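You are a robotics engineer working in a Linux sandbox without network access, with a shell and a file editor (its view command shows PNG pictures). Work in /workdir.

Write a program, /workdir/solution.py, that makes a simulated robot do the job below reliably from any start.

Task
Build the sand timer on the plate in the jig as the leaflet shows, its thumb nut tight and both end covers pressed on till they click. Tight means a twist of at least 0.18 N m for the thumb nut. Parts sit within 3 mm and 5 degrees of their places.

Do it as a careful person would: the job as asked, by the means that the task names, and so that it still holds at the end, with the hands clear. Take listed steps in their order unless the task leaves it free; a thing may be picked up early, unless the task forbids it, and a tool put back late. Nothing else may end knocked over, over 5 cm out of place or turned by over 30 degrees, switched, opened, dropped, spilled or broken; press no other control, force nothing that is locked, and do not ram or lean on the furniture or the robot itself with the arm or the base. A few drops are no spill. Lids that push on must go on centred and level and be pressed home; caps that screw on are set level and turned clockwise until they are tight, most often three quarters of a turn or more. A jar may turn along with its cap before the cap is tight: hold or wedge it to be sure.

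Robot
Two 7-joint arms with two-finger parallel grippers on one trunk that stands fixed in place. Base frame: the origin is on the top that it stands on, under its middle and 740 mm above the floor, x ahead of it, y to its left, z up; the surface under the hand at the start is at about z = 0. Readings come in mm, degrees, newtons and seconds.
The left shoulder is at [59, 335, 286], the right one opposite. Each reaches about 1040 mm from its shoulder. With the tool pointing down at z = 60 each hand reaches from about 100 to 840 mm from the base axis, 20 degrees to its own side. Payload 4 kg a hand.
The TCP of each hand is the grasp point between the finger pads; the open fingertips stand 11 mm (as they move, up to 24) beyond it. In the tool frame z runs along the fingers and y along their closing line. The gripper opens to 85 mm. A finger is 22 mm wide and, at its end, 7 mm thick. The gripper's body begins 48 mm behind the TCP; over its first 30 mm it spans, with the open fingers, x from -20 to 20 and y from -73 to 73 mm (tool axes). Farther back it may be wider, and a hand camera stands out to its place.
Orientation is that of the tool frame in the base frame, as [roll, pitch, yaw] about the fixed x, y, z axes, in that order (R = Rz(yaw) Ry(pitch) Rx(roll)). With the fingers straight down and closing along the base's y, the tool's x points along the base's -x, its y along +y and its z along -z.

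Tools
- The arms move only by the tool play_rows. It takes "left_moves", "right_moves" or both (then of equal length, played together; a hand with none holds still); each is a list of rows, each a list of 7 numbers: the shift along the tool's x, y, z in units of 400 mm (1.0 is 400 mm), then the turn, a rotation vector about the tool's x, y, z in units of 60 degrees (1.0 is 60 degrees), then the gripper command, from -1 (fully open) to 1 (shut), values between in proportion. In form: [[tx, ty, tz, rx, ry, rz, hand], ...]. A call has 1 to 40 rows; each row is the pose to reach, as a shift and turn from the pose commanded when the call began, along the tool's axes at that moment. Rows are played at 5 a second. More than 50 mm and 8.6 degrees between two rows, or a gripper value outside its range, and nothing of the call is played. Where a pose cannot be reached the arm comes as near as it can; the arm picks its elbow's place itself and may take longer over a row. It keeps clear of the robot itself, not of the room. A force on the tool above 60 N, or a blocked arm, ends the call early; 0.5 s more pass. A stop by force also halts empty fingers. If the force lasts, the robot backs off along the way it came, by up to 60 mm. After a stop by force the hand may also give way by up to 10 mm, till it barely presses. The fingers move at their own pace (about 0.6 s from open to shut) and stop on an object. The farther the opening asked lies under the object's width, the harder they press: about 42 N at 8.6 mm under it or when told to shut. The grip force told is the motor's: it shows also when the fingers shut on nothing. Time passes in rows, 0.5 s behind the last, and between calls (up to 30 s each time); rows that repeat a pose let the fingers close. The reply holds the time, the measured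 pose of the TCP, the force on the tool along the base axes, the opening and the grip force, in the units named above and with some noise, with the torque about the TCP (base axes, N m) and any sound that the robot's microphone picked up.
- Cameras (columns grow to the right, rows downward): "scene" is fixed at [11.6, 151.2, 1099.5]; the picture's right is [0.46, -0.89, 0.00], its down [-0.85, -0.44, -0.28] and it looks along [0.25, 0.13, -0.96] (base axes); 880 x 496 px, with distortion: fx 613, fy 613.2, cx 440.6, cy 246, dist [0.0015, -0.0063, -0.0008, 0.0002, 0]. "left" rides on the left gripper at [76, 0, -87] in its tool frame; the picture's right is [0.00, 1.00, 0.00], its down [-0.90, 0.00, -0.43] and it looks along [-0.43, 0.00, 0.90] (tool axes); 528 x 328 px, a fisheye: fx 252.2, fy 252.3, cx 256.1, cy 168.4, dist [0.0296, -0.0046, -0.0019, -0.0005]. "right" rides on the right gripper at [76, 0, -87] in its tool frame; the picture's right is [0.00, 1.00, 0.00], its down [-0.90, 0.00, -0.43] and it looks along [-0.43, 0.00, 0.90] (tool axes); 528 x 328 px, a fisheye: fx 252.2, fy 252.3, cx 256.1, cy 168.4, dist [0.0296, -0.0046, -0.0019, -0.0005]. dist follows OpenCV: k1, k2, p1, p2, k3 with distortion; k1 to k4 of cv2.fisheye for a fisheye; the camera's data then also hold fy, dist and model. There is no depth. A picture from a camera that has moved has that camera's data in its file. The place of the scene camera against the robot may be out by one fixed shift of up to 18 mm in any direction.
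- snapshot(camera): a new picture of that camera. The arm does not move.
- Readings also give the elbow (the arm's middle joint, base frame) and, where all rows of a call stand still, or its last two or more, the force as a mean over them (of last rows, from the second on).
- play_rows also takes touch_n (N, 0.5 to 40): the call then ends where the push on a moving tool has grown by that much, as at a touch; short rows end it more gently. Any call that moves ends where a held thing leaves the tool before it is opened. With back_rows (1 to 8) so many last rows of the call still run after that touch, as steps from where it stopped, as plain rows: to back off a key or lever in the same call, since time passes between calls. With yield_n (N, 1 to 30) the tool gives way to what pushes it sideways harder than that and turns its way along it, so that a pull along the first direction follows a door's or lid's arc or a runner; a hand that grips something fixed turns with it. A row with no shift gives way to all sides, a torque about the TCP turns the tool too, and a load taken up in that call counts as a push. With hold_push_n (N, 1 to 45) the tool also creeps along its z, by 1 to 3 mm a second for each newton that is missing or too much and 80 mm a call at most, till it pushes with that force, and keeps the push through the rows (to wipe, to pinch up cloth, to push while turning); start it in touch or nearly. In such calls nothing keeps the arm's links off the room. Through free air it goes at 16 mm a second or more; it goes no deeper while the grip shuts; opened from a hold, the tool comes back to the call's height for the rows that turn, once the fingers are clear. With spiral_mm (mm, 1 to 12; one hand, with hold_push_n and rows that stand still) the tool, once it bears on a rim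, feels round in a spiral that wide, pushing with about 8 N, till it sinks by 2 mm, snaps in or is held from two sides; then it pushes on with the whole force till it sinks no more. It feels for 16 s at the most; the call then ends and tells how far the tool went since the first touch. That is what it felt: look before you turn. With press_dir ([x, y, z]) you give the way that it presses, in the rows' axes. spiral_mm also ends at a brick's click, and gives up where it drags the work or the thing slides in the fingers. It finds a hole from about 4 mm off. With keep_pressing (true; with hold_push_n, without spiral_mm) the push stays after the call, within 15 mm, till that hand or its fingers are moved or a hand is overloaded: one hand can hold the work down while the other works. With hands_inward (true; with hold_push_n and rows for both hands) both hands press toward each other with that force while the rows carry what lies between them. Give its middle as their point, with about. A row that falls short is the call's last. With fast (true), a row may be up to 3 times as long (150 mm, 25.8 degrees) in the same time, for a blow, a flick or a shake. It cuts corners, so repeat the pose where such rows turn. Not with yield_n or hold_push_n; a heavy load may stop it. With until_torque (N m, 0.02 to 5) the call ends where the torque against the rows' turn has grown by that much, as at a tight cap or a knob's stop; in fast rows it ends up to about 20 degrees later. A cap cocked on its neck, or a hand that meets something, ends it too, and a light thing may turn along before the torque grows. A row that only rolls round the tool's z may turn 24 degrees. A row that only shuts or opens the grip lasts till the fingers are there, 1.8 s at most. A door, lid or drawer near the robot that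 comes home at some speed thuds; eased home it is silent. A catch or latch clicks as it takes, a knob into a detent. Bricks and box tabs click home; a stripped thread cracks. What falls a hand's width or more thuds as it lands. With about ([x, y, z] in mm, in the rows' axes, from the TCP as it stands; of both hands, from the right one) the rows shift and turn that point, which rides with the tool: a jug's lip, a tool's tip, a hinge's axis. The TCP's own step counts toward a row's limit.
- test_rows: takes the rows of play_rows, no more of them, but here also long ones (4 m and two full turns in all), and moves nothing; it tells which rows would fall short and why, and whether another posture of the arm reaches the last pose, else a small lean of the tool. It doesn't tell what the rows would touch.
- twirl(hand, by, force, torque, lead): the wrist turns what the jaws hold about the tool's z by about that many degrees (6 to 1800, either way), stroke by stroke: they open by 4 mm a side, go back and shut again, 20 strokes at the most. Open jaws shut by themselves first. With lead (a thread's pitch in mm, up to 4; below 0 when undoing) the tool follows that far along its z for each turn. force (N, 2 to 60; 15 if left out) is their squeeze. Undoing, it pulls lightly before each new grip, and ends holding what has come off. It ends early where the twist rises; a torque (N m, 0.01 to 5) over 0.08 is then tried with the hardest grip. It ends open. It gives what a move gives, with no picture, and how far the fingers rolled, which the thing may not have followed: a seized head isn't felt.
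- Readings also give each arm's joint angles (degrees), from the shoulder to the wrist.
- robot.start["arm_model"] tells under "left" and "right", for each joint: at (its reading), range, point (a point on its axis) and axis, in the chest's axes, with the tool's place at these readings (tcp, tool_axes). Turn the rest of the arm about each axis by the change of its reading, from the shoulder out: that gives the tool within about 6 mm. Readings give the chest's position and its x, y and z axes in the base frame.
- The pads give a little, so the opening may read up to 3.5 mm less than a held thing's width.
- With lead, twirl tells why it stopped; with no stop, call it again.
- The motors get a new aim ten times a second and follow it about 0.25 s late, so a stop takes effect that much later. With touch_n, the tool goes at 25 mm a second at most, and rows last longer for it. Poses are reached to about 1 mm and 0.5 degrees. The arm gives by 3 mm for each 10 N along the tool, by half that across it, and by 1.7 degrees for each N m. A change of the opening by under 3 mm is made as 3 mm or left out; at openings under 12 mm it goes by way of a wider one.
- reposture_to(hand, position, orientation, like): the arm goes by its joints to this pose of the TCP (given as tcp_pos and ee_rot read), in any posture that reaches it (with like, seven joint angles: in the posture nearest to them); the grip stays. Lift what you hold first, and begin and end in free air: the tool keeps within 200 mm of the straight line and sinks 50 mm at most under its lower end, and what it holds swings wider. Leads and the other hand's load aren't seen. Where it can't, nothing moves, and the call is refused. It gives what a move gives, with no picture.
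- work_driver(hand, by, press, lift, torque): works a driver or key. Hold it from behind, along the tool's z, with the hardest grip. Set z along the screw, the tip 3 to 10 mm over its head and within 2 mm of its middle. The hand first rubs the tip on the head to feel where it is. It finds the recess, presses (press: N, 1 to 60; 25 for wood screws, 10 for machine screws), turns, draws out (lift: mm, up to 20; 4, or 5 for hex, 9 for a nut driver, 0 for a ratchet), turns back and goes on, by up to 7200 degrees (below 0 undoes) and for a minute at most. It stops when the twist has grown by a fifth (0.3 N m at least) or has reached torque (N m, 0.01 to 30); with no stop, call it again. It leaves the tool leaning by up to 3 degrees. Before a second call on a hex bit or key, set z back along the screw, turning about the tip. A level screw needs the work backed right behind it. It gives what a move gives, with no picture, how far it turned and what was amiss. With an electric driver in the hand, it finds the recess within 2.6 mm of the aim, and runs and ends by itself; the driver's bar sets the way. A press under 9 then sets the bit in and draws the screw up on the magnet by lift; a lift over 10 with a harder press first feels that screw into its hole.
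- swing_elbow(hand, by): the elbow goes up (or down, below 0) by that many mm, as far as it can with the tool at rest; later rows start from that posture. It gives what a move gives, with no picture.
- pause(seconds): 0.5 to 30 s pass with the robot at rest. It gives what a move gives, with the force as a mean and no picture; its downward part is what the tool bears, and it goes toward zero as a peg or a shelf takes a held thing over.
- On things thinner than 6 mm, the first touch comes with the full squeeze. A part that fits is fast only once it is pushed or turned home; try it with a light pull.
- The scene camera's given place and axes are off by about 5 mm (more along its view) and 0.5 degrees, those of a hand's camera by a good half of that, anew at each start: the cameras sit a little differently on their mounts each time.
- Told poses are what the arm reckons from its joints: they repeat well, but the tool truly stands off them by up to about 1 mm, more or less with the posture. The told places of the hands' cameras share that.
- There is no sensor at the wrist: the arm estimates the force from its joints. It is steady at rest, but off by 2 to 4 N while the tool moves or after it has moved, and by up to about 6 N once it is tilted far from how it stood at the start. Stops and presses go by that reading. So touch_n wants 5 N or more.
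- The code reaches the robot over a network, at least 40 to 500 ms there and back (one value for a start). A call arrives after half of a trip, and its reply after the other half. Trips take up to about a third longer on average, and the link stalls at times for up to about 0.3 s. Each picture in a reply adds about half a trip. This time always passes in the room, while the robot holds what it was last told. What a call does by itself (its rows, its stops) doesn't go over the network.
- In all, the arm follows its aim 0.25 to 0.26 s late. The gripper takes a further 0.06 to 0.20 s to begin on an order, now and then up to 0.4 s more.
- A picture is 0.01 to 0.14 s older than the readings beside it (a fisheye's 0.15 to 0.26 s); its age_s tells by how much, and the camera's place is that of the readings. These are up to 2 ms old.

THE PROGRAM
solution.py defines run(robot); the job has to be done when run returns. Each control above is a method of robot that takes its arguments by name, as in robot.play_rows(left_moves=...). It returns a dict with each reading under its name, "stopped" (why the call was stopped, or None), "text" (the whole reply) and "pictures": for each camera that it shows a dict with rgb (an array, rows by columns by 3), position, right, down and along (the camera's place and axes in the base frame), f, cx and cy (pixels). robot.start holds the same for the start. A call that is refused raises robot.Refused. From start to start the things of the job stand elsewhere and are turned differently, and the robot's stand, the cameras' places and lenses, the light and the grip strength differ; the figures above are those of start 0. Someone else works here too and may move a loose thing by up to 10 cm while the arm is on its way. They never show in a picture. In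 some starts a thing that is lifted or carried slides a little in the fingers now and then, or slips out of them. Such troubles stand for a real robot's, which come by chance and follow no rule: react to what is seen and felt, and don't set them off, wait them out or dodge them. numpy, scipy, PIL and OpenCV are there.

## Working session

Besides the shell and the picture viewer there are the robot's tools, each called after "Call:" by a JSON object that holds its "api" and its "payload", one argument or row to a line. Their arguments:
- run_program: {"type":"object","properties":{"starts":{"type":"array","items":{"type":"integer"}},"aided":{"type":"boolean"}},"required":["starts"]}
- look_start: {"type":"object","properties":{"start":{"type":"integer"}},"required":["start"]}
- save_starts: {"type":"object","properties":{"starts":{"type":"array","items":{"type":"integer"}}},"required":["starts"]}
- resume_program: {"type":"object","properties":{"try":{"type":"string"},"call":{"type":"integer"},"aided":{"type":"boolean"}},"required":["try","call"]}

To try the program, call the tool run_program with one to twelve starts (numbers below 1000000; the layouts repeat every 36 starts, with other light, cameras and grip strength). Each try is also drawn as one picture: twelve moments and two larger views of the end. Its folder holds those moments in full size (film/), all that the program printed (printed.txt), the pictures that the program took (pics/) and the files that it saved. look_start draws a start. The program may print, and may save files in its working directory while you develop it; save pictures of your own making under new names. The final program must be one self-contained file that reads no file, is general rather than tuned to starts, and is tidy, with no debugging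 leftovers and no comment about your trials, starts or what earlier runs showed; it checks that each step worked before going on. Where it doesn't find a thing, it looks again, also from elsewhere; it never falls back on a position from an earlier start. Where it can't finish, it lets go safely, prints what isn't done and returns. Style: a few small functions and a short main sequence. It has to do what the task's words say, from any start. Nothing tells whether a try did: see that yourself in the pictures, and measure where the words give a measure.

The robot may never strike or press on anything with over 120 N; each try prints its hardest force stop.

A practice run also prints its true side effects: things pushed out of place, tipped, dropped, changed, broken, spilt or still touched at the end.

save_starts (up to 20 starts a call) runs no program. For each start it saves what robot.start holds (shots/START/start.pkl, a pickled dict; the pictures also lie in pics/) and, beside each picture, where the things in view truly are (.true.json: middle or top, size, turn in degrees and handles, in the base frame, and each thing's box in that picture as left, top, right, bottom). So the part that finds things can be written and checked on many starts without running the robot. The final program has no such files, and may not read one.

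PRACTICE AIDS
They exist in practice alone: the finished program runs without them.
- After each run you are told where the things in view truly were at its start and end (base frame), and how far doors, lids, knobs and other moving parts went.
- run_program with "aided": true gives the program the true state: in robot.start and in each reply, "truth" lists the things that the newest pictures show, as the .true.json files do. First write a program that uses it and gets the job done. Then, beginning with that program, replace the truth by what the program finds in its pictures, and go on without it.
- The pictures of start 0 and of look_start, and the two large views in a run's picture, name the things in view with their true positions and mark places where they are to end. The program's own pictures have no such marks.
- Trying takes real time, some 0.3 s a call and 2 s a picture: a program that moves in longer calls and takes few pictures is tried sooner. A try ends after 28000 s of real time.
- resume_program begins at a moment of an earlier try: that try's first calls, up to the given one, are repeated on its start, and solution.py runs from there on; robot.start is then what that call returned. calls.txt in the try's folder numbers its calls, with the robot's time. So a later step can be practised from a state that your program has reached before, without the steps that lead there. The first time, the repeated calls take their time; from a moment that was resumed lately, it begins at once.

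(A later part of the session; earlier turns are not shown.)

```bash
cd /workdir && wc -l src/*.py && cat src/d_hand.py
```

```text
  165 src/a_geom.py
  138 src/b_things.py
  141 src/c_find.py
  211 src/d_hand.py
  130 src/e_plan.py
  378 src/f_job.py
 1163 total
# ---------------------------------------------------------------- hands

UPPER_ARM, FOREARM, WRIST_TO_TCP, LINK_RADIUS = 420.8, 314.4, 309.5, 50
SHOULDER = np.array([60, 330, 286.])
SQUEEZE = 12
WRIST = outline_of([block(28, 0, 152, 110, -200, -72, 20)])[:, :3]


class Hand:
    def __init__(self, robot, side, things):
        self.robot, self.side, self.things = robot, side, things
        self.sign = 1 if side == 'left' else -1
        self.shoulder = SHOULDER * [1, self.sign, 1]
        self.jaws = 85.
        self.held = self.hold = self.table_hue = None
        self.read(robot.start)
        self.aim = self.pose
        picture, camera = robot.start['pictures'][side], np.eye(4)
        camera[:3] = np.transpose([picture[key] for key in ('right', 'down', 'along', 'position')])
        self.mount = inv(self.pose) @ camera

    def read(self, reply):
        self.pose = pose(*reply[self.side + '_tcp_pos'])
        self.pose[:3, :3] = Rotation.from_euler('xyz', reply[self.side + '_ee_rot'], degrees=True).as_matrix()
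        self.opening = reply[self.side + '_gripper_width']
        self.elbow_height = reply[self.side + '_elbow'][2]
        self.twist = -self.sign * reply[self.side + '_joint angles'][6]
        if self.held:
            self.held.pose = self.pose @ self.hold
        return reply

    def rows(self, path):
        shifts = [inv(self.aim) @ T for T in path]
        return {self.side + '_moves': [[*map(float, np.r_[D[:3, 3] / 400, turn_of(D) / 60, 1 - self.jaws / 42.5])]
                                       for D in shifts]}

    def play(self, path, **options):
        """Plays the poses; the reply tells whether something stopped them."""
        for i in range(0, len(path), 20):
            reply = self.read(self.robot.play_rows(**self.rows(path[i:i + 20]), **options))
            self.aim = path[i:i + 20][-1]
            if reply['stopped'] or 'hold_push_n' in options or norm((self.aim - self.pose)[:3, 3]) > 5:
                self.aim = self.pose
                break
        if self.held and self.opening < self.jaws + SQUEEZE - 4:
            self.held = None
            raise Trouble('it slipped out of the fingers')
        return reply

    def line(self, goal, step=30):
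        shift, turn = goal[:3, 3] - self.aim[:3, 3], turn_of(inv(self.aim) @ goal)
        count = int(max(norm(shift) / step, norm(turn) / 6)) + 1
        return [pose(*shift * t) @ self.aim @ pose(0, 0, 0, *turn * t) for t in np.arange(1, count + 1) / count]

    def settle(self, goal):
        """Goes straight to goal and takes out what error the readings show."""
        self.play(self.line(goal))
        for _ in range(3):
            error = inv(self.pose) @ goal
            if norm(error[:3, 3]) < .35 and norm(turn_of(error)) < .25:
                break
            self.play(self.line(self.aim @ error))

    def lower(self, height):
        """Goes down gently, to that height or to a touch."""
        self.play(self.line(raised(self.aim, height - self.pose[2, 3]), 3), touch_n=6)

    def push(self, force, **options):
        """Pushes straight down with that force."""
        return self.play([self.aim] * 6, hold_push_n=force, press_dir=(-self.aim[2, :3]).tolist(), **options)

    def lift(self, by):
        self.play(self.line(raised(self.aim, by), 15))

    def grip(self, opening):
        self.jaws = float(np.clip(opening, 0, 85))
        self.play([self.aim] * 2)

    def look(self):
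        self.read(self.robot.pause(seconds=.5))
        return View(self.robot.snapshot(camera=self.side)['pictures'][self.side], self)

    def arm(self, T):
        """Elbow and wrist with the elbow up, and how strained that is (1 or more: out of reach)."""
        wrist = T[:3, 3] - WRIST_TO_TCP * T[:3, 2]
        way, span = unit(wrist - self.shoulder), norm(wrist - self.shoulder)
        along = np.clip((UPPER_ARM ** 2 - FOREARM ** 2 + span ** 2) / (2 * span), -UPPER_ARM, UPPER_ARM)
        across = unit(np.cross(way, [0, 0, 1]))
        elbow = self.shoulder + along * way + np.sqrt(UPPER_ARM ** 2 - along ** 2) * np.cross(across, way)
        forearm = unit(wrist - elbow)
        bend = np.degrees(np.arccos(np.clip(forearm @ T[:3, 2], -1, 1)))
        roll = np.degrees(np.arctan2(across @ T[:3, 2], np.cross(forearm, across) @ T[:3, 2]))
        twist = np.degrees(np.arctan2(forearm @ T[:3, 1], forearm @ T[:3, 0]))
        strain = max(abs(span - 493) / 233, abs(bend - 62) / 50, abs(roll) / 85, abs(twist) / 155,
                     abs(self.polar(T)[3]) / 155)
        return elbow, wrist, strain

    def links(self, T):
        """Points along the arm."""
        joints = [self.shoulder, *self.arm(T)[:2], apply(T, [0, 0, -120])]
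        return np.vstack([np.linspace(a, b, 10) for a, b in zip(joints, joints[1:])])

    def polar(self, T):
        """Distance and bearing from the shoulder, height, and heading against that bearing."""
        x, y, _ = T[:3, 3] - self.shoulder
        bearing = np.degrees(np.arctan2(y, x))
        return np.array([np.hypot(x, y), bearing, T[2, 3], wrap(np.degrees(np.arctan2(T[0, 1], -T[1, 1])) - bearing)])

    def sweep(self, A, B, coarseness=1.):
        """Poses from A to B round the shoulder, turning the way that the wrist allows."""
        a, b = self.polar(A), self.polar(B)
        for end in a, b:
            if abs(end[3]) > 160:
                end[3] += 360 * round((self.twist - end[3]) / 360)
        base = pose(rz=-a[1] - a[3]) @ A
        rest, d = turn_of(inv(base) @ pose(rz=-b[1] - b[3]) @ B), b - a
        length = np.hypot(norm(d[[0, 2]]), np.radians(d[1]) * max(a[0], b[0]))
        count = int(max(length / (25 if self.held else 45), (abs(d[1] + d[3]) + norm(rest)) / 8) / coarseness) + 1
        path = []
        for t in np.arange(1, count + 1) / count:
            radius, bearing, z, twist = a + t * d
            path.append(pose(rz=bearing + twist) @ base @ pose(0, 0, 0, *rest * t))
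            path[-1][:3, 3] = apply(pose(*self.shoulder[:2], z, rz=bearing), [radius, 0, 0])
        return path

    def body(self, opening, load=None, hold=None):
        """Points on the hand and on its load, in the tool frame."""
        points = [outline_of(gripper(opening))[:, :3], WRIST]
        return np.vstack(points + ([apply(hold, load.edges[::2, :3])] if load else []))

    def gaps(self, path, body, skip=None):
        """How near the body and the arm come to each thing along the path."""
        points = np.vstack([apply(T, body) for T in path])
        gaps = {t: t.gap(points) for t in self.things if t.pose is not None and t is not skip}
        links = np.vstack([self.links(T) for T in path])
        return {t: min(gap, t.gap(links) - LINK_RADIUS) if t.kind == 'leaflet' else gap for t, gap in gaps.items()}

    def fits(self, T, gap):
        """Whether the hand, as it is, can stand at T with that gap to all things."""
        body = self.body(self.jaws, self.held, self.hold)
        return self.arm(T)[2] < 1 and min(self.gaps([T], body, self.held).values()) > gap

    def drawn_in(self, T, radius):
        """An upright pose high up, on the way from the shoulder to T."""
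        _, bearing, _, twist = self.polar(T)
        return pose(*self.shoulder[:2], rz=bearing) @ tool(radius, 0, 340, twist)

    def route(self, goal):
        """Waypoints that lead up, over at the lowest clear height (else drawn in), and down to goal."""
        ends, body = (self.aim, goal), self.body(self.jaws, self.held, self.hold)
        at_ends = self.gaps(ends, body, self.held)
        strain = max(1, *[self.arm(T)[2] + .3 * (self.arm(T)[2] > 1) for T in ends])
        distance = norm((self.aim - goal)[:2, 3])
        least = 0 if distance < 100 else 65 if self.held or distance < 300 else 110
        margin = 25 if self.held and self.held.kind in ('glass', 'board') else 12

        def above(T, height):
            return raised(T, max(0, height - apply(T, body)[:, 2].min()))

        def free(A, B):
            path = self.sweep(A, B, .4)
            return (all(self.arm(T)[2] < strain for T in path)
                    and all(gap > min(margin, at_ends[t] - 4) for t, gap in self.gaps(path, body, self.held).items()))
        for heights in sorted(itertools.product((0, 65, 110, 160, 230, 300), repeat=2), key=sum):
            A, B = map(above, ends, heights)
            if min(heights) >= least and free(A, B):
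                return [A, B, goal]
        for radius in 480, 380:
            inner = [self.drawn_in(T, radius) for T in ends]
            A, B = [next((above(T, h) for h in (110, 160, 65, 0) if free(U, above(T, h))), None)
                    for T, U in zip(ends, inner)]
            if A is not None and B is not None and free(*inner):
                return [A, *inner, B, goal]
        raise Trouble('there is no clear way for the hand')

    def path(self, waypoints):
        pairs = zip([self.aim, *waypoints], waypoints)
        return [T for A, B in pairs if not np.allclose(A, B) for T in self.sweep(A, B)] or [self.aim]

    def travel(self, goal):
        for _ in range(3):
            stopped = self.play(self.path(self.route(goal)))['stopped']
            droop = self.arm(self.aim)[0][2] - self.elbow_height
            if droop > 15:
                self.read(self.robot.swing_elbow(hand=self.side, by=float(droop)))
            if norm((self.pose - goal)[:3, 3]) < 5 and norm(turn_of(inv(self.pose) @ goal)) < 2:
                return
        raise Trouble(f'the hand did not arrive ({stopped})')

    def look_from(self, T):
        self.travel(T)
        return self.look()

    def look_twice(self, T):
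        """A picture from beside T, then one from T, so that heights can be told."""
        beside = [raised(T, rise) @ pose(y=shift) for shift in (65, -65, 35, -35, 0) for rise in (35, 70, 10)]
        return [self.look_from(next((U for U in beside if self.fits(U, 20)), T)), self.look_from(T)]

    def viewpoint(self, target, distance, twist):
        """A pose from which the camera sees the target; None if there is none."""
        bearing = self.polar(pose(*target))[1]
        poses = [pose(*target, rz=bearing) @ pose(ry=-lean) @ tool(0, 0, distance + more, twist)
                 for more in (0, 60, 150) for lean in (0, 15, -15, 30, 45)]
        return next((T for T in poses if self.fits(T, 20)), None)

    def park(self):
        rest = tool(190, 687 * self.sign, 340, 70 * self.sign)
        if norm((self.pose - rest)[:3, 3]) > 20:
            self.travel(rest)
```

```bash
cd /workdir && cat src/f_job.py
```

```text
# ---------------------------------------------------------------- the bench

SURVEY = [(230, 480, 12), (460, 330, 12), (690, 130, 22), (250, 130, 12)]
WHOLE_TABLE = np.array([480., 100.]), 620


class Bench:
    """The things and the two hands. One hand works at a time; the other waits aside."""

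    def __init__(self, robot):
        self.robot = robot
        self.things = [Thing(kind) for kind in [*SHAPES, 'cover']]
        self.hands = [Hand(robot, side, self.things) for side in ('left', 'right')]
        self['robot'].pose = np.eye(4)

    def __getitem__(self, kind):
        return next(thing for thing in self.things if thing.kind == kind)

    def loose(self):
        return [thing for thing in self.things if not thing.fixed]

    def use(self, hand, opening=85):
        for other in self.hands:
            if other is not hand:
                other.park()
        hand.jaws = opening
        return hand

    def survey(self, turn=0):
        """Pictures of the whole table; with turn, from other places."""
        views = []
        for hand in self.hands:
            poses = [tool(x - abs(turn), (y + turn) * hand.sign, 380, turn * hand.sign, lean) for x, y, lean in SURVEY]
            seen = [self.use(hand).look_from(T) for T in poses if hand.fits(T, 20)]
            if hand.table_hue is None:
                hand.table_hue = table_hue(seen)
            views += seen
        return views

    def set_jig(self, T):
        self['jig'].pose = self['plate'].pose = self['racks'].pose = T


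def find_jig(bench, views):
    """Finds the jig and the leaflet behind it; tells whether they were seen."""
    seen = {}
    for thing, slack in (bench['jig'], 8), (bench['leaflet'], 20):
        fits = []
        for T, score in itertools.islice(spots(views, thing.kind, *WHOLE_TABLE), 3):
            if seen and (inv(T) @ seen['jig'])[1, 3] > 0:
                T = T @ pose(rz=180)
            T, share, _ = fit(views, thing, T, [slack, slack, .01, .01, .01, 4], spans=(8, 6, 4, 3, 2))
            fits.append((share + score, T))
        score, seen[thing.kind] = max(fits, key=lambda item: item[0], default=(0, None))
        if score < .6:
            return False
    bench.set_jig(seen['jig'])
    bench['leaflet'].pose = seen['leaflet']
    return True


def calibrate(bench, hand, far_views):
    """Finds how the camera sits on the hand by looking at the jig from several sides."""
    jig = bench['jig']
    bench.use(hand)
    poses = [hand.viewpoint(jig.pose[:3, 3], 150, twist) for twist in (-100, 0, 100)]
    views = [hand.look_from(T) for T in poses if T is not None] + [view for view in far_views if view.hand is hand]
    for spans in (12, 8, 6, 4, 3), (4, 3, 2, 2):
        T, share, correction = fit(views, jig, jig.pose, [8, 8, .01, .01, .01, 3, 4, 4, 4, .5, .5, .5], bench.things, spans)
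        hand.mount = hand.mount @ correction
        bench.set_jig(T)
    if share < .45:
        raise Trouble('the jig does not look as expected')


def take_stock(bench):
    for hand in bench.hands:
        hand.lift(380 - hand.pose[2, 3])
    views = []
    for turn in 0, 30, -30:
        views += bench.survey(turn)
        if find_jig(bench, views):
            break
    else:
        raise Trouble('the jig or the leaflet is not to be seen')
    for hand in bench.hands[::-1]:
        calibrate(bench, hand, views)
    locate(bench.loose(), views, bench.things, *WHOLE_TABLE)


def search(bench, part):
    """Looks for the part round where it last was; all over the table if that fails, and every third time."""
    part.searches += 1
    if part.pose is not None and part.searches % 3:
        middle = part.pose[:3, 3] * [1, 1, 0]
        hand = bench.use(min(bench.hands, key=lambda hand: abs(hand.polar(part.pose)[0] - 450)))
        poses = [hand.viewpoint(middle, 240, twist) for twist in (-90, 0, 90)]
        locate([part], [hand.look_from(T) for T in poses if T is not None], bench.things, middle, 200, (14, 55))
        if part.pose is not None:
            return
    for turn in 0, 30, -30:
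        locate(bench.loose(), bench.survey(turn), bench.things, *WHOLE_TABLE)
        if part.pose is not None:
            return
    raise Trouble(f'the {part.kind} is not to be seen')


def measure(views, part, guess, things):
    """The part's pose from close pictures, and the share of its edges that the last of them shows."""
    roll, yaw = .01 if part.kind == 'glass' else 2, .01 if part.round else 3
    T = fit(views, part, guess, [4, 4, 4, roll, 2, yaw], things, (8, 6, 4, 3, 2, 2))[0]
    return T, fit(views[-1:], part, T, [.1] * 6, things, (2,))[1]


def offset(part, A, B):
    """How far the part's outline moves from pose A to pose B."""
    if part.round:
        A = A @ pose(rz=yaw_of(inv(A) @ B))
    return norm(apply(A - B, part.edges[:, :3]), axis=1).max()


# ---------------------------------------------------------------- handling

# How high over its seat a part first meets the stud, rim or pegs, and under what height it counts as in.
MATING = {'disc': (30, 12), 'board': (24, 3), 'washer': (12, 7), 'nut': (3.5, 1.9), 'glass': (20, 4), 'cover': (9.5, 4.5)}


def inspect(bench, hand, part, grasp):
    """Looks closely at the part from over the grasp; tells whether it lies as was thought."""
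    thought = part.pose
    views = hand.look_twice(raised(thought @ grasp, HOVER))
    part.pose, share = measure(views, part, thought, bench.things)
    if share < .5:
        part.pose = thought
        search(bench, part)
        return False
    flat = resting(part, part.pose, bench.things)
    if part.kind != 'glass' and offset(part, flat, part.pose) < 3:
        part.pose = fit(views, part, flat, [2, 2, .1, .05, .05, .01 if part.round else 2], bench.things, (3, 2, 2))[0]
    return offset(part, thought, part.pose) < 6


def pick(hand, part, grasp, width):
    goal = part.pose @ grasp
    hand.settle(raised(goal, 20))
    hand.lower(goal[2, 3])
    if hand.pose[2, 3] > goal[2, 3] + 2:
        raise Trouble('the fingers met something on the way down')
    hand.grip(width - SQUEEZE)
    if abs(hand.opening - width) > 3.5:
        hand.grip(width + SPARE)
        raise Trouble('the fingers did not close on it')
    hand.held, hand.hold = part, inv(grasp)
    hand.hold[[0, 2], 3] = (inv(hand.pose) @ part.pose)[[0, 2], 3]
    hand.lift(25)


def fetch(bench, part, goals):
    """Takes the part so that it can be brought to one of the goals; returns the hand and that goal."""
    for _ in range(6):
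        if part.pose is None:
            search(bench, part)
        plan = best_plan(bench.hands, part, goals)
        if plan is None:
            return None, None
        hand, grasp, width, goal = plan
        if inspect(bench, bench.use(hand, width + SPARE), part, grasp) and clear(hand, part, grasp, width) > 0:
            pick(hand, part, grasp, width)
            return hand, goal
    raise Trouble('it could not be taken')


def regard_load(bench, hand, view):
    """Takes account of a part that has slid in the fingers."""
    part = hand.held
    T, share, _ = fit([view], part, part.pose, [3, 3, 2, .01 if part.kind == 'glass' else 4, 4, .01 if part.round else 1],
                      bench.things, (10, 6, 4, 3, 2, 2))
    if share > .5 and offset(part, T, part.pose) > 1.5:
        hand.hold = inv(hand.pose) @ T
        hand.hold[1, 3] = 0


def release(hand):
    hand.held = None
    hand.grip(hand.opening + SPARE)
    hand.lift(HOVER)


def put_down(bench, hand, goal):
    """Lays the held part on the table."""
    regard_load(bench, hand, hand.look_from(raised(goal @ inv(hand.hold), 25)))
    hand.settle(raised(goal @ inv(hand.hold), 15))
    hand.lower(hand.pose[2, 3] - 19)
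    release(hand)


def move_aside(bench, part, seats):
    """Moves the part to a free place; with seats, to one from which it can be brought to them."""
    places = free_places(bench.things, part, lambda: seats is None or best_plan(bench.hands, part, seats))
    hand, goal = fetch(bench, part, places)
    if hand is None:
        raise Trouble(f'the {part.kind} is out of reach')
    put_down(bench, hand, goal)


def insert(bench, hand, base, seat):
    """Sets the held part on its seat on the base."""
    part = hand.held
    entry, play = MATING[part.kind]
    hover = entry + (12 if part.round else 20)
    for shift in 0, 0, 2, -2:
        views = hand.look_twice(raised(base.pose @ seat @ inv(hand.hold), hover))
        regard_load(bench, hand, views[-1])
        T, share, _ = fit(views, base, base.pose, [2, 2, .02, .02, .02, 1], bench.things, (6, 4, 3, 2, 2))
        if share < .4:
            raise Trouble(f'the {base.kind} is not where it was')
        base.pose = T
        goal = base.pose @ seat @ pose(shift) @ inv(hand.hold)
        hand.settle(raised(goal, entry + 3))
        hand.lower(goal[2, 3] - (.5 if part.kind == 'cover' else 3))
        if hand.pose[2, 3] > goal[2, 3] + play and part.kind != 'glass':
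            hand.push(5 if part.kind == 'cover' else 8, spiral_mm=4)
        if hand.pose[2, 3] < goal[2, 3] + play:
            return release(hand)
        hand.lift(goal[2, 3] + hover - hand.pose[2, 3])
    raise Trouble('it does not go in')


def sits(bench, hand, part, goal, rise):
    """Looks from where the hand stands whether the part is at the goal."""
    part.pose, share = measure(hand.look_twice(raised(hand.aim, rise)), part, goal, bench.things)
    return share > .45 and offset(part, part.pose, goal) < (6 if part.kind == 'glass' else 4)


def back_off(bench):
    """After a trouble: lifts the hands clear, and lays down what they still hold."""
    for hand in bench.hands:
        try:
            if hand.pose[2, 3] < 140:
                hand.lift(40)
            if hand.held:
                part, grasp = hand.held, inv(hand.hold)
                places = free_places(bench.things, part, lambda: effort(hand, part.pose @ grasp) < np.inf)
                put_down(bench, hand, min(places, key=lambda T: effort(hand, T @ grasp), default=part.pose))
        except Trouble as trouble:
            print(f'While backing off: {trouble}')


def withdraw(bench):
    """Takes both hands away; either may have to wait for the other."""
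    back_off(bench)
    for hand in bench.hands * 2:
        with contextlib.suppress(Trouble):
            hand.park()


# ---------------------------------------------------------------- the steps

def attempt(bench, part, action, *details):
    """Does the action with the part, beginning anew when something goes wrong."""
    for _ in range(6):
        try:
            return action(bench, part, *details)
        except Trouble as trouble:
            print(f'{part.kind}: {trouble}; looking again')
            back_off(bench)
            search(bench, part)
    raise Trouble(f'the {part.kind} could not be handled')


def install(bench, part, base, seat):
    """Brings the part to its seat on the base, first making way for the hand if need be."""
    seats = [base.pose @ seat @ pose(rz=turn) for turn in (ANY_WAY if part.round else (0, 180))]
    for _ in range(3):
        hand, goal = fetch(bench, part, seats)
        if hand:
            break
        obstacle = in_the_way(bench.hands, bench.loose(), part, seats)
        attempt(bench, obstacle, move_aside, seats if obstacle is part else None)
    else:
        raise Trouble('there is no way to take it')
    seat = inv(base.pose) @ goal
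    insert(bench, hand, base, seat)
    goal = base.pose @ seat
    if not any(sits(bench, hand, part, goal, rise) for rise in (0, 30)):
        raise Trouble('it does not sit right')
    part.pose, part.fixed = goal, True


def clear_jig(bench):
    """Moves aside what would be caught under the board."""
    board = bench['board']
    for part in bench.loose():
        if part is not board and part.pose is not None:
            points = apply(inv(bench['jig'].pose) @ part.pose, part.edges[:, :3]) * [1, 1, 0]
            if depth_in(board.solids, points).min() < 10:
                attempt(bench, part, move_aside, None)


def tighten(bench, nut, board):
    """Runs the nut down the stud until it takes the torque."""
    home = board.pose @ pose(z=15)
    poses = [(hand, tool(*home[:2, 3], nut.pose[2, 3] + 2.5 + fingertip(25.5), hand.polar(home)[1])) for hand in bench.hands]
    hand, T = min(poses, key=lambda item: item[0].arm(item[1])[2])
    views = bench.use(hand, 25.5 + SPARE).look_twice(raised(T, HOVER))
    T[:2, 3] = measure(views, nut, nut.pose, bench.things)[0][:2, 3]
    hand.settle(raised(T, 15))
    hand.settle(T)
    hand.grip(25.5 - SQUEEZE)
    hand.push(6)
    for _ in range(8):
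        stopped = hand.read(bench.robot.twirl(hand=hand.side, by=1800, force=20, torque=TIGHT, lead=1))['stopped']
        if stopped:
            break
    hand.aim = hand.pose
    hand.grip(25.5 + SPARE)
    hand.lift(HOVER)
    nut.pose = measure(hand.look_twice(raised(T, HOVER)), nut, home, bench.things)[0]
    if 'torque asked for' not in str(stopped) or nut.pose[2, 3] > home[2, 3] + 2:
        raise Trouble(f'the nut did not get tight ({stopped})')
    nut.pose = home


def press_pair(bench, plan):
    """Puts a hand on each cover, so that the timer cannot tip, and presses each; counts the clicks."""
    for hand, T in plan:
        hand.jaws = PRESS_OPENING
        hand.travel(raised(T, 25))
        hand.settle(raised(T, 2))
    rows = {key: moves for hand in bench.hands for key, moves in hand.rows([hand.aim] * 8).items()}
    reply = bench.robot.play_rows(**rows, hold_push_n=5)
    clicks = 0
    for hand in bench.hands:
        hand.read(reply)
        hand.aim = hand.pose
        clicks += any(re.search('heard.*(snap|click)', hand.push(force)['text']) for force in (24, 32, 42))
        hand.push(5)
    return clicks


def press_covers(bench, covers):
    clicks = 0
    for plan in pressing_plans(bench.hands, covers) * 2:
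        withdraw(bench)
        try:
            clicks += press_pair(bench, plan)
        except Trouble as trouble:
            print(f'covers: {trouble}; trying another way')
        if clicks >= len(covers):
            return
    raise Trouble('a cover did not click')


def run(robot):
    bench = Bench(robot)
    plate, board, nut = bench['plate'], bench['board'], bench['nut']
    covers = [thing for thing in bench.things if thing.kind == 'cover']
    steps = [
        ('find the parts', take_stock),
        ('clear the jig', clear_jig),
        ('spacer disc', attempt, bench['disc'], install, plate, pose(z=26)),
        ('scale board', attempt, board, install, plate, pose(z=32)),
        ('washer', attempt, bench['washer'], install, board, pose(z=12)),
        ('thumb nut on the stud', attempt, nut, install, board, pose(z=20.7)),
        ('thumb nut tight', tighten, nut, board),
        ('sand glass', attempt, bench['glass'], install, board, pose(z=39)),
        ('first cover', attempt, covers[0], install, board, pose(123, 0, 40.2)),
        ('second cover', attempt, covers[1], install, board, pose(-123, 0, 40.2)),
        ('covers pressed home', press_covers, covers)]
    try:
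        while steps:
            steps[0][1](bench, *steps[0][2:])
            steps.pop(0)
    except (Trouble, robot.Refused) as trouble:
        print(f'Stopped: {trouble}. Not done:', ', '.join(step[0] for step in steps))
    withdraw(bench)
```

```bash
cd /workdir && cat src/e_plan.py src/a_geom.py
```

```text
# ---------------------------------------------------------------- planning

ANY_WAY = range(0, 360, 15)
# For each part: width, headings, offsets along the part, height of the fingertips.
GRIPS = {
    'disc': [(40, ANY_WAY, [0], 1)],
    'washer': [(24, ANY_WAY, [0], -1.5)],
    'nut': [(25.5, ANY_WAY, [0], 2.5)],
    'board': [(52, [0, 180], [0, 30, -30, 55, -55], 2.5)],
    'glass': [(18, [0, 180], [36, -36, 50, -50, 68, -68, 85, -85], -6)],
    'cover': [(52, [0, 180], [0], 3), (34, [90, 270], [0], 3)],
}
LEANS = (0, 12, -12, 24, -24, 36, -36, 48)
SPARE = 9
HOVER = 45
PRESS_OPENING = 14
TIGHT = .28


def reaching(offset, heading, lean, tips, width):
    """The hand's pose in a part's frame, with its lowest fingertip at the height tips."""
    sin, cos = np.sin(np.radians(lean)), np.cos(np.radians(lean))
    tip = tool(11 * cos * np.clip(lean / 30, -1, 1), 0, tips + 11 * abs(sin), 0, lean)
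    return pose(offset, rz=heading) @ tip @ pose(z=-fingertip(width))


def grasps(part):
    """Ways to hold the part: the hand's pose in the part's frame, the width, and a cost."""
    for width, headings, offsets, tips in GRIPS[part.kind]:
        for heading, offset, lean in itertools.product(headings, offsets, LEANS):
            cost = abs(lean) / 6 + abs(offset) / 20 + (part.kind == 'glass' and (offset < 0 or heading != 0))
            over_table = 1 - apply(part.pose, [offset, 0, 0])[2]
            yield reaching(offset, heading, lean, max(tips, over_table), width), width, cost


def strain(hand, T):
    return max(hand.arm(raised(T, z))[2] for z in (0, HOVER + 20))


def effort(hand, T):
    """How awkward it is for the hand to work at T; infinite where it cannot."""
    value = strain(hand, T)
    return 3 * value ** 3 + (hand.polar(T)[3] / 140) ** 2 if value < 1 else np.inf


def room(hand, T, width, part):
    """The smallest gap to other things as the open hand comes down to T."""
    path = [raised(T, z) for z in (0, 5, 11, 18, 26, 35, HOVER)]
    return min(gap - 8 * (thing.kind == 'leaflet') for thing, gap in hand.gaps(path, hand.body(width + SPARE), part).items())


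def clear(hand, part, grasp, width):
    """The room for that grasp; none if the fingers would meet the table."""
    T = part.pose @ grasp
    return room(hand, T, width, part) if apply(T, hand.body(width))[:, 2].min() > -.5 else -1


def covered(part, things):
    """Whether the board or a loose part is over this one."""
    inner = part.edges[:, :3] - 4 * np.sign(part.edges[:, :3]) * [1, 1, 0]
    above = np.vstack([apply(raised(part.pose, z), inner) for z in (10, 20)])
    return any(t.gap(above) < -2 for t in things
               if t is not part and t.pose is not None and (t.kind == 'board' or not t.fixed))


def best_plan(hands, part, goals):
    """The best way to take the part and bring it to one of the goals: hand, grasp, width, goal; or None."""
    if covered(part, hands[0].things):
        return None
    ways = [(cost + effort(hand, part.pose @ grasp), hand, grasp, width)
            for hand, (grasp, width, cost) in itertools.product(hands, grasps(part))]
    least, best = np.inf, None
    for cost, hand, grasp, width in sorted(ways, key=lambda way: way[0]):
        if cost >= least:
            break
        gap = clear(hand, part, grasp, width)
        if gap < 1:
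            continue
        costs = [cost + max(0, 6 - gap) + effort(hand, goal @ grasp) for goal in goals]
        for i in np.argsort(costs)[:8]:
            if costs[i] < least and room(hand, goals[i] @ grasp, width, part) > -2.5:
                least, best = costs[i], (hand, grasp, width, goals[i])
    return best


def in_the_way(hands, loose, part, goals):
    """The loose part without which there would be a plan; else the part itself, which has to be taken anew."""
    for other in loose:
        if other is not part and other.pose is not None and other.gap(apply(part.pose, part.edges[:, :3])) < 60:
            was, other.pose = other.pose, None
            plan, other.pose = best_plan(hands, part, goals), was
            if plan:
                return other
    return part


def free_places(things, part, suits):
    """Some free places on the table near the jig at which the part, lying there, suits."""
    jig, was = next(t for t in things if t.kind == 'jig').pose, part.pose
    places = [jig @ pose(x, y, 9 * (part.kind == 'glass'), rz=turn) for x in range(-390, 391, 30)
              for y in range(-230, 71, 30) for turn in range(0, 360, 90 if part.round else 30)]
    others, found = [t for t in things if t is not part and t.pose is not None], []
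    for T in sorted(places, key=lambda T: norm((T - jig)[:2, 3]) + norm((T - was)[:2, 3]) / 2):
        part.pose, points = T, apply(T, part.edges[::3, :3])
        if (len(found) < 24 and T[0, 3] > 130 and norm(abs(T[:2, 3]) - SHOULDER[:2]) > 260
                and all(t.gap(points) > 25 for t in others) and suits()):
            found.append(T)
    part.pose = was
    return found


def pressing_poses(hand, cover):
    """Poses with the fingertips on the middle of the cover, with their costs."""
    poses = [(abs(lean) / 3, cover.pose @ reaching(0, heading, lean, 17, PRESS_OPENING))
             for heading in range(0, 360, 30) for lean in LEANS[:5]]
    return [(cost + effort(hand, T), hand, T) for cost, T in poses
            if strain(hand, T) < .97 and room(hand, T, PRESS_OPENING, cover) > 3]


def pressing_plans(hands, covers):
    """For either way to share the covers out, the easiest poses that keep the arms apart; the better first."""
    def cost(pair):
        apart = cdist(*[np.vstack([hand.links(T), apply(T, WRIST[::4])]) for _, hand, T in pair]).min()
        return pair[0][0] + pair[1][0] + max(0, 220 - apart) / 10
    plans = [min(itertools.product(*map(pressing_poses, hands, order)), key=cost, default=None)
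             for order in (covers, covers[::-1])]
    return [sorted([(hand, T) for _, hand, T in plan], key=lambda item: -item[1][0, 3])
            for plan in sorted(filter(None, plans), key=cost)]


"""Builds the sand timer: disc, board, washer, thumb nut, glass, two covers.

Lengths are in mm and angles in degrees. A pose is a 4 x 4 matrix. A part's own
frame has its origin under its middle (the glass: on its axis), x along the timer.
"""
import contextlib
import itertools
import re

import cv2
import numpy as np
from numpy.linalg import inv, norm
from scipy.ndimage import gaussian_filter1d
from scipy.spatial.distance import cdist
from scipy.spatial.transform import Rotation


class Trouble(Exception):
    """A step did not work out."""


# ---------------------------------------------------------------- geometry

def pose(x=0, y=0, z=0, rx=0, ry=0, rz=0):
    T = np.eye(4)
    T[:3, :3] = Rotation.from_rotvec([rx, ry, rz], degrees=True).as_matrix()
    T[:3, 3] = x, y, z
    return T


def apply(T, points):
    return np.asarray(points, float) @ T[:3, :3].T + T[:3, 3]


def turn_of(T):
    return Rotation.from_matrix(T[:3, :3]).as_rotvec(degrees=True)


def yaw_of(T):
    return np.degrees(np.arctan2(T[1, 0], T[0, 0]))


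def tilt_of(T):
    return np.degrees(np.arccos(np.clip(T[2, 2], -1, 1)))


def wrap(angle):
    return (angle + 180) % 360 - 180


def unit(v):
    return v / (norm(v, axis=-1, keepdims=True) + 1e-12)


def tool(x, y, z, heading, lean=0):
    """A hand pointing down, its camera toward heading, its fingers swung that way by lean."""
    return pose(x, y, z, rz=heading) @ pose(ry=-lean) @ pose(rx=180)


def raised(T, by):
    return pose(z=by) @ T


class Solid:
    """A convex prism: its bounding planes, and points with directions along its edges."""

    def __init__(self, corners, z0, z1, spacing=4.0):
        corners = np.array(corners, float)
        sides = np.roll(corners, -1, 0) - corners
        out = unit(sides)[:, ::-1] * [1, -1]
        self.planes = np.r_[np.c_[out, 0 * out[:, 0], -(out * corners).sum(1)],
                            [[0, 0, 1, -z1], [0, 0, -1, z0]]]

        def spread(length):
            count = max(1, int(length / spacing))
            return (np.arange(count) + .5) / count
        edges = [[*(corner + s * side), z, *unit(side), 0] for corner, side in zip(corners, sides)
                 for s in spread(norm(side)) for z in {z0, z1}]
        if len(corners) <= 4 and z1 > z0:
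            edges += [[*corner, z0 + s * (z1 - z0), 0, 0, 1] for corner in corners for s in spread(z1 - z0)]
        self.edges = np.array(edges)

    def moved(self, T):
        self.planes = self.planes @ inv(T)
        self.edges = np.c_[apply(T, self.edges[:, :3]), self.edges[:, 3:] @ T[:3, :3].T]
        return self


def block(x, y, length, width, z0, z1, spacing=4.0):
    corners = [x, y] + np.array([[-1, -1], [1, -1], [1, 1], [-1, 1]]) * [length / 2, width / 2]
    return Solid(corners, z0, z1, spacing)


def rod(x, y, diameter, z0, z1):
    count = 28 if diameter > 12 else 10
    angles = np.arange(count) * 2 * np.pi / count
    radius = diameter / 2 / np.cos(np.pi / count)
    return Solid([x, y] + radius * np.c_[np.cos(angles), np.sin(angles)], z0, z1, spacing=99)


BOTH = (1, -1)
FOUR = list(itertools.product(BOTH, BOTH))
SHAPES = {
    'jig': [block(0, 0, 310, 110, 0, 12), *[block(88 * i, 0, 25, 76, 12, 31) for i in BOTH],
            *[block(88 * i, 32.3 * j, 25, 11.4, 31, 37) for i, j in FOUR],
            *[rod(146.6 * i, 46.1 * j, 8, 12.2, 12.2) for i, j in FOUR]],
    'plate': [block(0, 0, 90, 60, 12, 24.5, 3), rod(0, 0, 6, 26, 56), *[rod(34 * i, 0, 6, 26, 26) for i in BOTH]],
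    'racks': [block(-115, -135, 122, 41, 0, 4), block(173, -135, 212, 44, 0, 4),
              *[block(x, -135, 12, 37, 4, 13) for x in (-82, -148)],
              *[block(173 + 83 * i, -135, 17, 40, 4, 20) for i in BOTH]],
    'leaflet': [Solid([(-96, 0), (96, 0), (38, 265)], -210, 210, 20).moved(pose(rz=90) @ pose(rx=90))],
    'disc': [rod(0, 0, 39.8, 0, 6), rod(0, 0, 6.7, 6, 6)],
    'washer': [rod(0, 0, 23.8, 0, 3), rod(0, 0, 7, 3, 3)],
    'nut': [rod(0, 0, 25.4, 0, 11), rod(0, 0, 6, 11, 11)],
    'cover': [block(0, 0, 34, 52, 0, 15.5, 3), *[rod(0, 18 * j, 9.2, 17, 17) for j in BOTH]],
    'board': [block(0, 0, 280, 52, 0, 12), rod(0, 0, 6.3, 12, 12),
              *[block(123 * i, 0, 34, 52, 12, 39.5, 3) for i in BOTH],
              *[block(117.8 * i, 0, 23.2, 18.6, 39.6, 39.6, 3) for i in BOTH],
              *[rod(123 * i, 18 * j, 5.6, 39.5, 49.5) for i, j in FOUR]],
    'glass': [block(0, 0, 256, 17, -8.5, 8.5)],
    'robot': [rod(0, 0, 130, 0, 130), rod(0, 0, 60, 0, 900), *[rod(60, 330 * j, 104, 0, 340) for j in BOTH]],
}


def lathe(corners, redder):
    """Points (x, radius) along a turned shape, with their normals and whether it is redder than what lies round it."""
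    line = np.vstack([np.linspace(a, b, int(norm(np.subtract(a, b)) * 8), False) for a, b in zip(corners, corners[1:])])
    line = gaussian_filter1d(line, 6, axis=0, mode='nearest')
    normals = unit(np.gradient(line, axis=0))[:, ::-1] * [-1, 1]
    run = np.cumsum(1 / 32 + 10 * norm(np.gradient(normals, axis=0), axis=1))
    return np.c_[line, normals, np.full(len(line), redder)][np.searchsorted(run, np.arange(.5, run[-1]))]


TUBE_AND_SAND = np.r_[
    lathe([(-127.6, 0), (-127, 4.3), (-124, 8.5), (-21, 8.6), (-13, 6.8), (0, 2.5), (13, 6.8), (21, 8.6), (46, 8.6)], -1),
    lathe([(50.5, 0), (51, 3), (56, 7.8), (122, 7.8), (126.1, 4), (126.3, 0)], 1)]


def glass_outline(eye):
    """The glass's silhouette for this eye; the directions keep the redder side on one hand."""
    x, radius, axial, radial, redder = TUBE_AND_SAND.T
    toward = unit(eye * [0, 1, 1])
    cos = (radius - axial * (eye[0] - x) / radial) / norm(eye[1:])
    edges = []
    for side in BOTH:
        out = np.outer(cos, toward) + np.outer(side * np.sqrt(abs(1 - cos ** 2)), np.cross([1, 0, 0], toward))
        points, normals = np.c_[x, radius[:, None] * out[:, 1:]], np.c_[axial, radial[:, None] * out[:, 1:]]
        edges.append(np.c_[points, redder[:, None] * unit(np.cross(eye - points, normals))][abs(cos) < 1])
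    return np.vstack(edges)


def fingertip(opening):
    """How far the fingertips stand beyond the TCP."""
    return np.sqrt(57.15 ** 2 - (opening / 2 - 4.9) ** 2) - 32.2


def gripper(opening):
    """The hand's solids in the tool frame."""
    tip, pad = fingertip(opening), opening / 2
    return [*[block(0, j * (pad + 4), 22, 8, tip - 12, tip) for j in BOTH],
            *[block(0, j * (pad + 9), 24, 18, tip - 38, tip - 12, 8) for j in BOTH],
            *[block(0, j * (pad + 16), 40, 32, -48, tip - 32, 10) for j in BOTH],
            block(0, 0, 40, 146, -100, -42, 15)]
```

```bash
cd /workdir && cat w/log.sh && cat w/tail.py && ls runs | tail -15 && grep -n "twirl" runs/018_start14/log.txt | cut -c1-600 | head -20
```

```text
#!/bin/sh
# usage: log.sh run [from-pattern] [lines]
sed -e "s/play_rows //; s/the force on the tool changed by as much as was asked/TOUCH/; s/stopped in row //; s/ (\(left\|right\) hand)//; s/'//g; s/  */ /g; s/\[ /[/g; s/hold_push_n/push/; s/spiral_mm/sp/; s/ tilt 0.0//;s/\.0\b//g" runs/$1/log.txt | grep -v swing_elbow | awk -v p="${2:-.}" '$0~p{f=1} f' | head -${3:-200} | cut -c1-170


# ---- development logging (not part of the final program)
import pickle, time as _time, traceback
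np.set_printoptions(precision=1, suppress=True, linewidth=200)
_REC, _STATE = [], {'tag': '', 'clock': 0, 'truth': {}, 'calls': 0}
_NAMES = {'wall plate': 'jig', 'spacer disc': 'disc', 'scale board': 'board', 'brass washer': 'washer',
          'thumb nut': 'nut', 'sand glass': 'glass', 'end cover': 'cover', 'leaflet': 'leaflet'}


def _log(*a):
    with open('log.txt', 'a') as f:
        _print(f"[{_STATE['calls']} {_STATE['clock']:.0f}s]", *a, file=f)


_print = print


def print(*a):
    _log('PRINT', *a)
    _print(*a)


def _p(T):
    return 'None' if T is None else f'{T[:3, 3]} yaw {yaw_of(T):.1f} tilt {tilt_of(T):.1f}'


def _true(kind, T):
    best = None
    for t in _STATE['truth'] or []:
        if _NAMES.get(t['name']) == ('jig' if kind == 'plate' else kind) and T is not None:
            c = np.array([*t['centre'][:2], t['centre'][2] if kind == 'glass' else t['foot_top_z'][0]])
            if best is None or norm(c - T[:3, 3]) < norm(best[0]):
                best = T[:3, 3] - c, wrap(2 * (yaw_of(T) - t['yaw'])) / 2
    return '' if best is None else f' ERR {best[0]} {best[1]:.1f}'


class _Robot:
    def __init__(self, robot):
        self._robot, self.start, self.Refused = robot, robot.start, robot.Refused

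    def __getattr__(self, name):
        def call(**k):
            r = getattr(self._robot, name)(**k)
            _STATE['calls'] += 1
            _STATE['clock'] = r.get('clock', _STATE['clock'])
            if name == 'snapshot':
                _STATE['truth'] = r.get('truth')
            heard = re.search('heard.*', r['text'])
            opts = {a: b for a, b in k.items() if 'moves' not in a and a != 'press_dir'}
            if r.get('stopped') or heard or 'hold_push_n' in k or 'touch_n' in k or name in ('twirl', 'swing_elbow'):
                side = k.get('hand') or ('left' if 'left_moves' in k else 'right')
                _log('  ', name, side[0], opts, 'z', r[side + '_tcp_pos'][2], 'F', r[side + '_wrist_force'], 'w', r[side + '_gripper_width'],
                     (r.get('stopped') or '').split(';')[0][-70:], heard.group(0) if heard else '')
            return r
        return call


_view0 = View.__init__


def _view(self, picture, hand):
    _view0(self, picture, hand)
    _REC.append((_STATE['tag'], picture, hand.pose, hand.opening, hand.side, hand.mount.copy(), _STATE['truth']))


View.__init__ = _view


def _wrap(name, after=None, before=None):
    f = globals()[name]

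    def g(*a, **k):
        old, _STATE['tag'] = _STATE['tag'], name
        if before:
            before(*a, **k)
        try:
            r = f(*a, **k)
        finally:
            _STATE['tag'] = old
        if after:
            after(r, *a, **k)
        return r
    globals()[name] = g


_fit0 = fit


def fit(views, thing, guess, *a, **k):
    r = _fit0(views, thing, guess, *a, **k)
    if _STATE['tag'] not in ('locate', 'find_jig'):
        _log('  fit', _STATE['tag'], f'#{len(_REC) - 1}', thing.kind, _p(r[0]), f'share {r[1]:.2f} moved {offset(thing, guess, r[0]):.1f}', _true(thing.kind, r[0]))
    return r


_wrap('locate', lambda r, parts, *a: [_log('locate', p.kind, _p(p.pose)) for p in parts])
_wrap('find_jig')
_wrap('calibrate')
_wrap('search', before=lambda b, p: _log('SEARCH', p.kind))
_wrap('inspect')
_wrap('pick', lambda r, h, p, g, w: _log('picked', p.kind, h.side, _p(g), 'opening', h.opening))
_wrap('regard_load')
_wrap('put_down', before=lambda b, h, g: _log('PUT DOWN', h.held.kind, _p(g)))
_wrap('insert', before=lambda b, h, base, seat: _log('insert', h.held.kind, 'goal tcp', (base.pose @ seat @ inv(h.hold))[:3, 3]))
_wrap('sits', lambda r, *a: _log('sits', r))
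_wrap('tighten')
_wrap('press_pair', before=lambda b, plan: [_log('press', h.side, h.polar(T), 'tilt', tilt_of(T)) for h, T in plan])
_wrap('press_covers')
_run0 = run


def run(robot):
    try:
        _run0(_Robot(robot))
    except Exception:
        _log(traceback.format_exc())
        print('CRASH', traceback.format_exc()[-200:])
    finally:
        pickle.dump(_REC, open('rec.pkl', 'wb'))
        _log('end; cpu', _time.process_time())
017_start8
017_start9
018_start12
018_start13
018_start14
018_start15
018_start16
018_start17
018_start18
018_start19
018_start20
018_start21
018_start22
018_start23
019_start15
74:[234 402s]    twirl l {'hand': 'left', 'by': 1800, 'force': 20, 'torque': 0.28, 'lead': 1} z 78.9 F [-0.3, 1.5, -0.3] w 38.5  
75:[235 462s]    twirl l {'hand': 'left', 'by': 1800, 'force': 20, 'torque': 0.28, 'lead': 1} z 80.1 F [0.5, 1.8, 0.2] w 38.5  
76:[236 492s]    twirl l {'hand': 'left', 'by': 1800, 'force': 20, 'torque': 0.28, 'lead': 1} z 82.6 F [-1.2, 0.7, 0.6] w 0.0 the grip shut on nothing 
```

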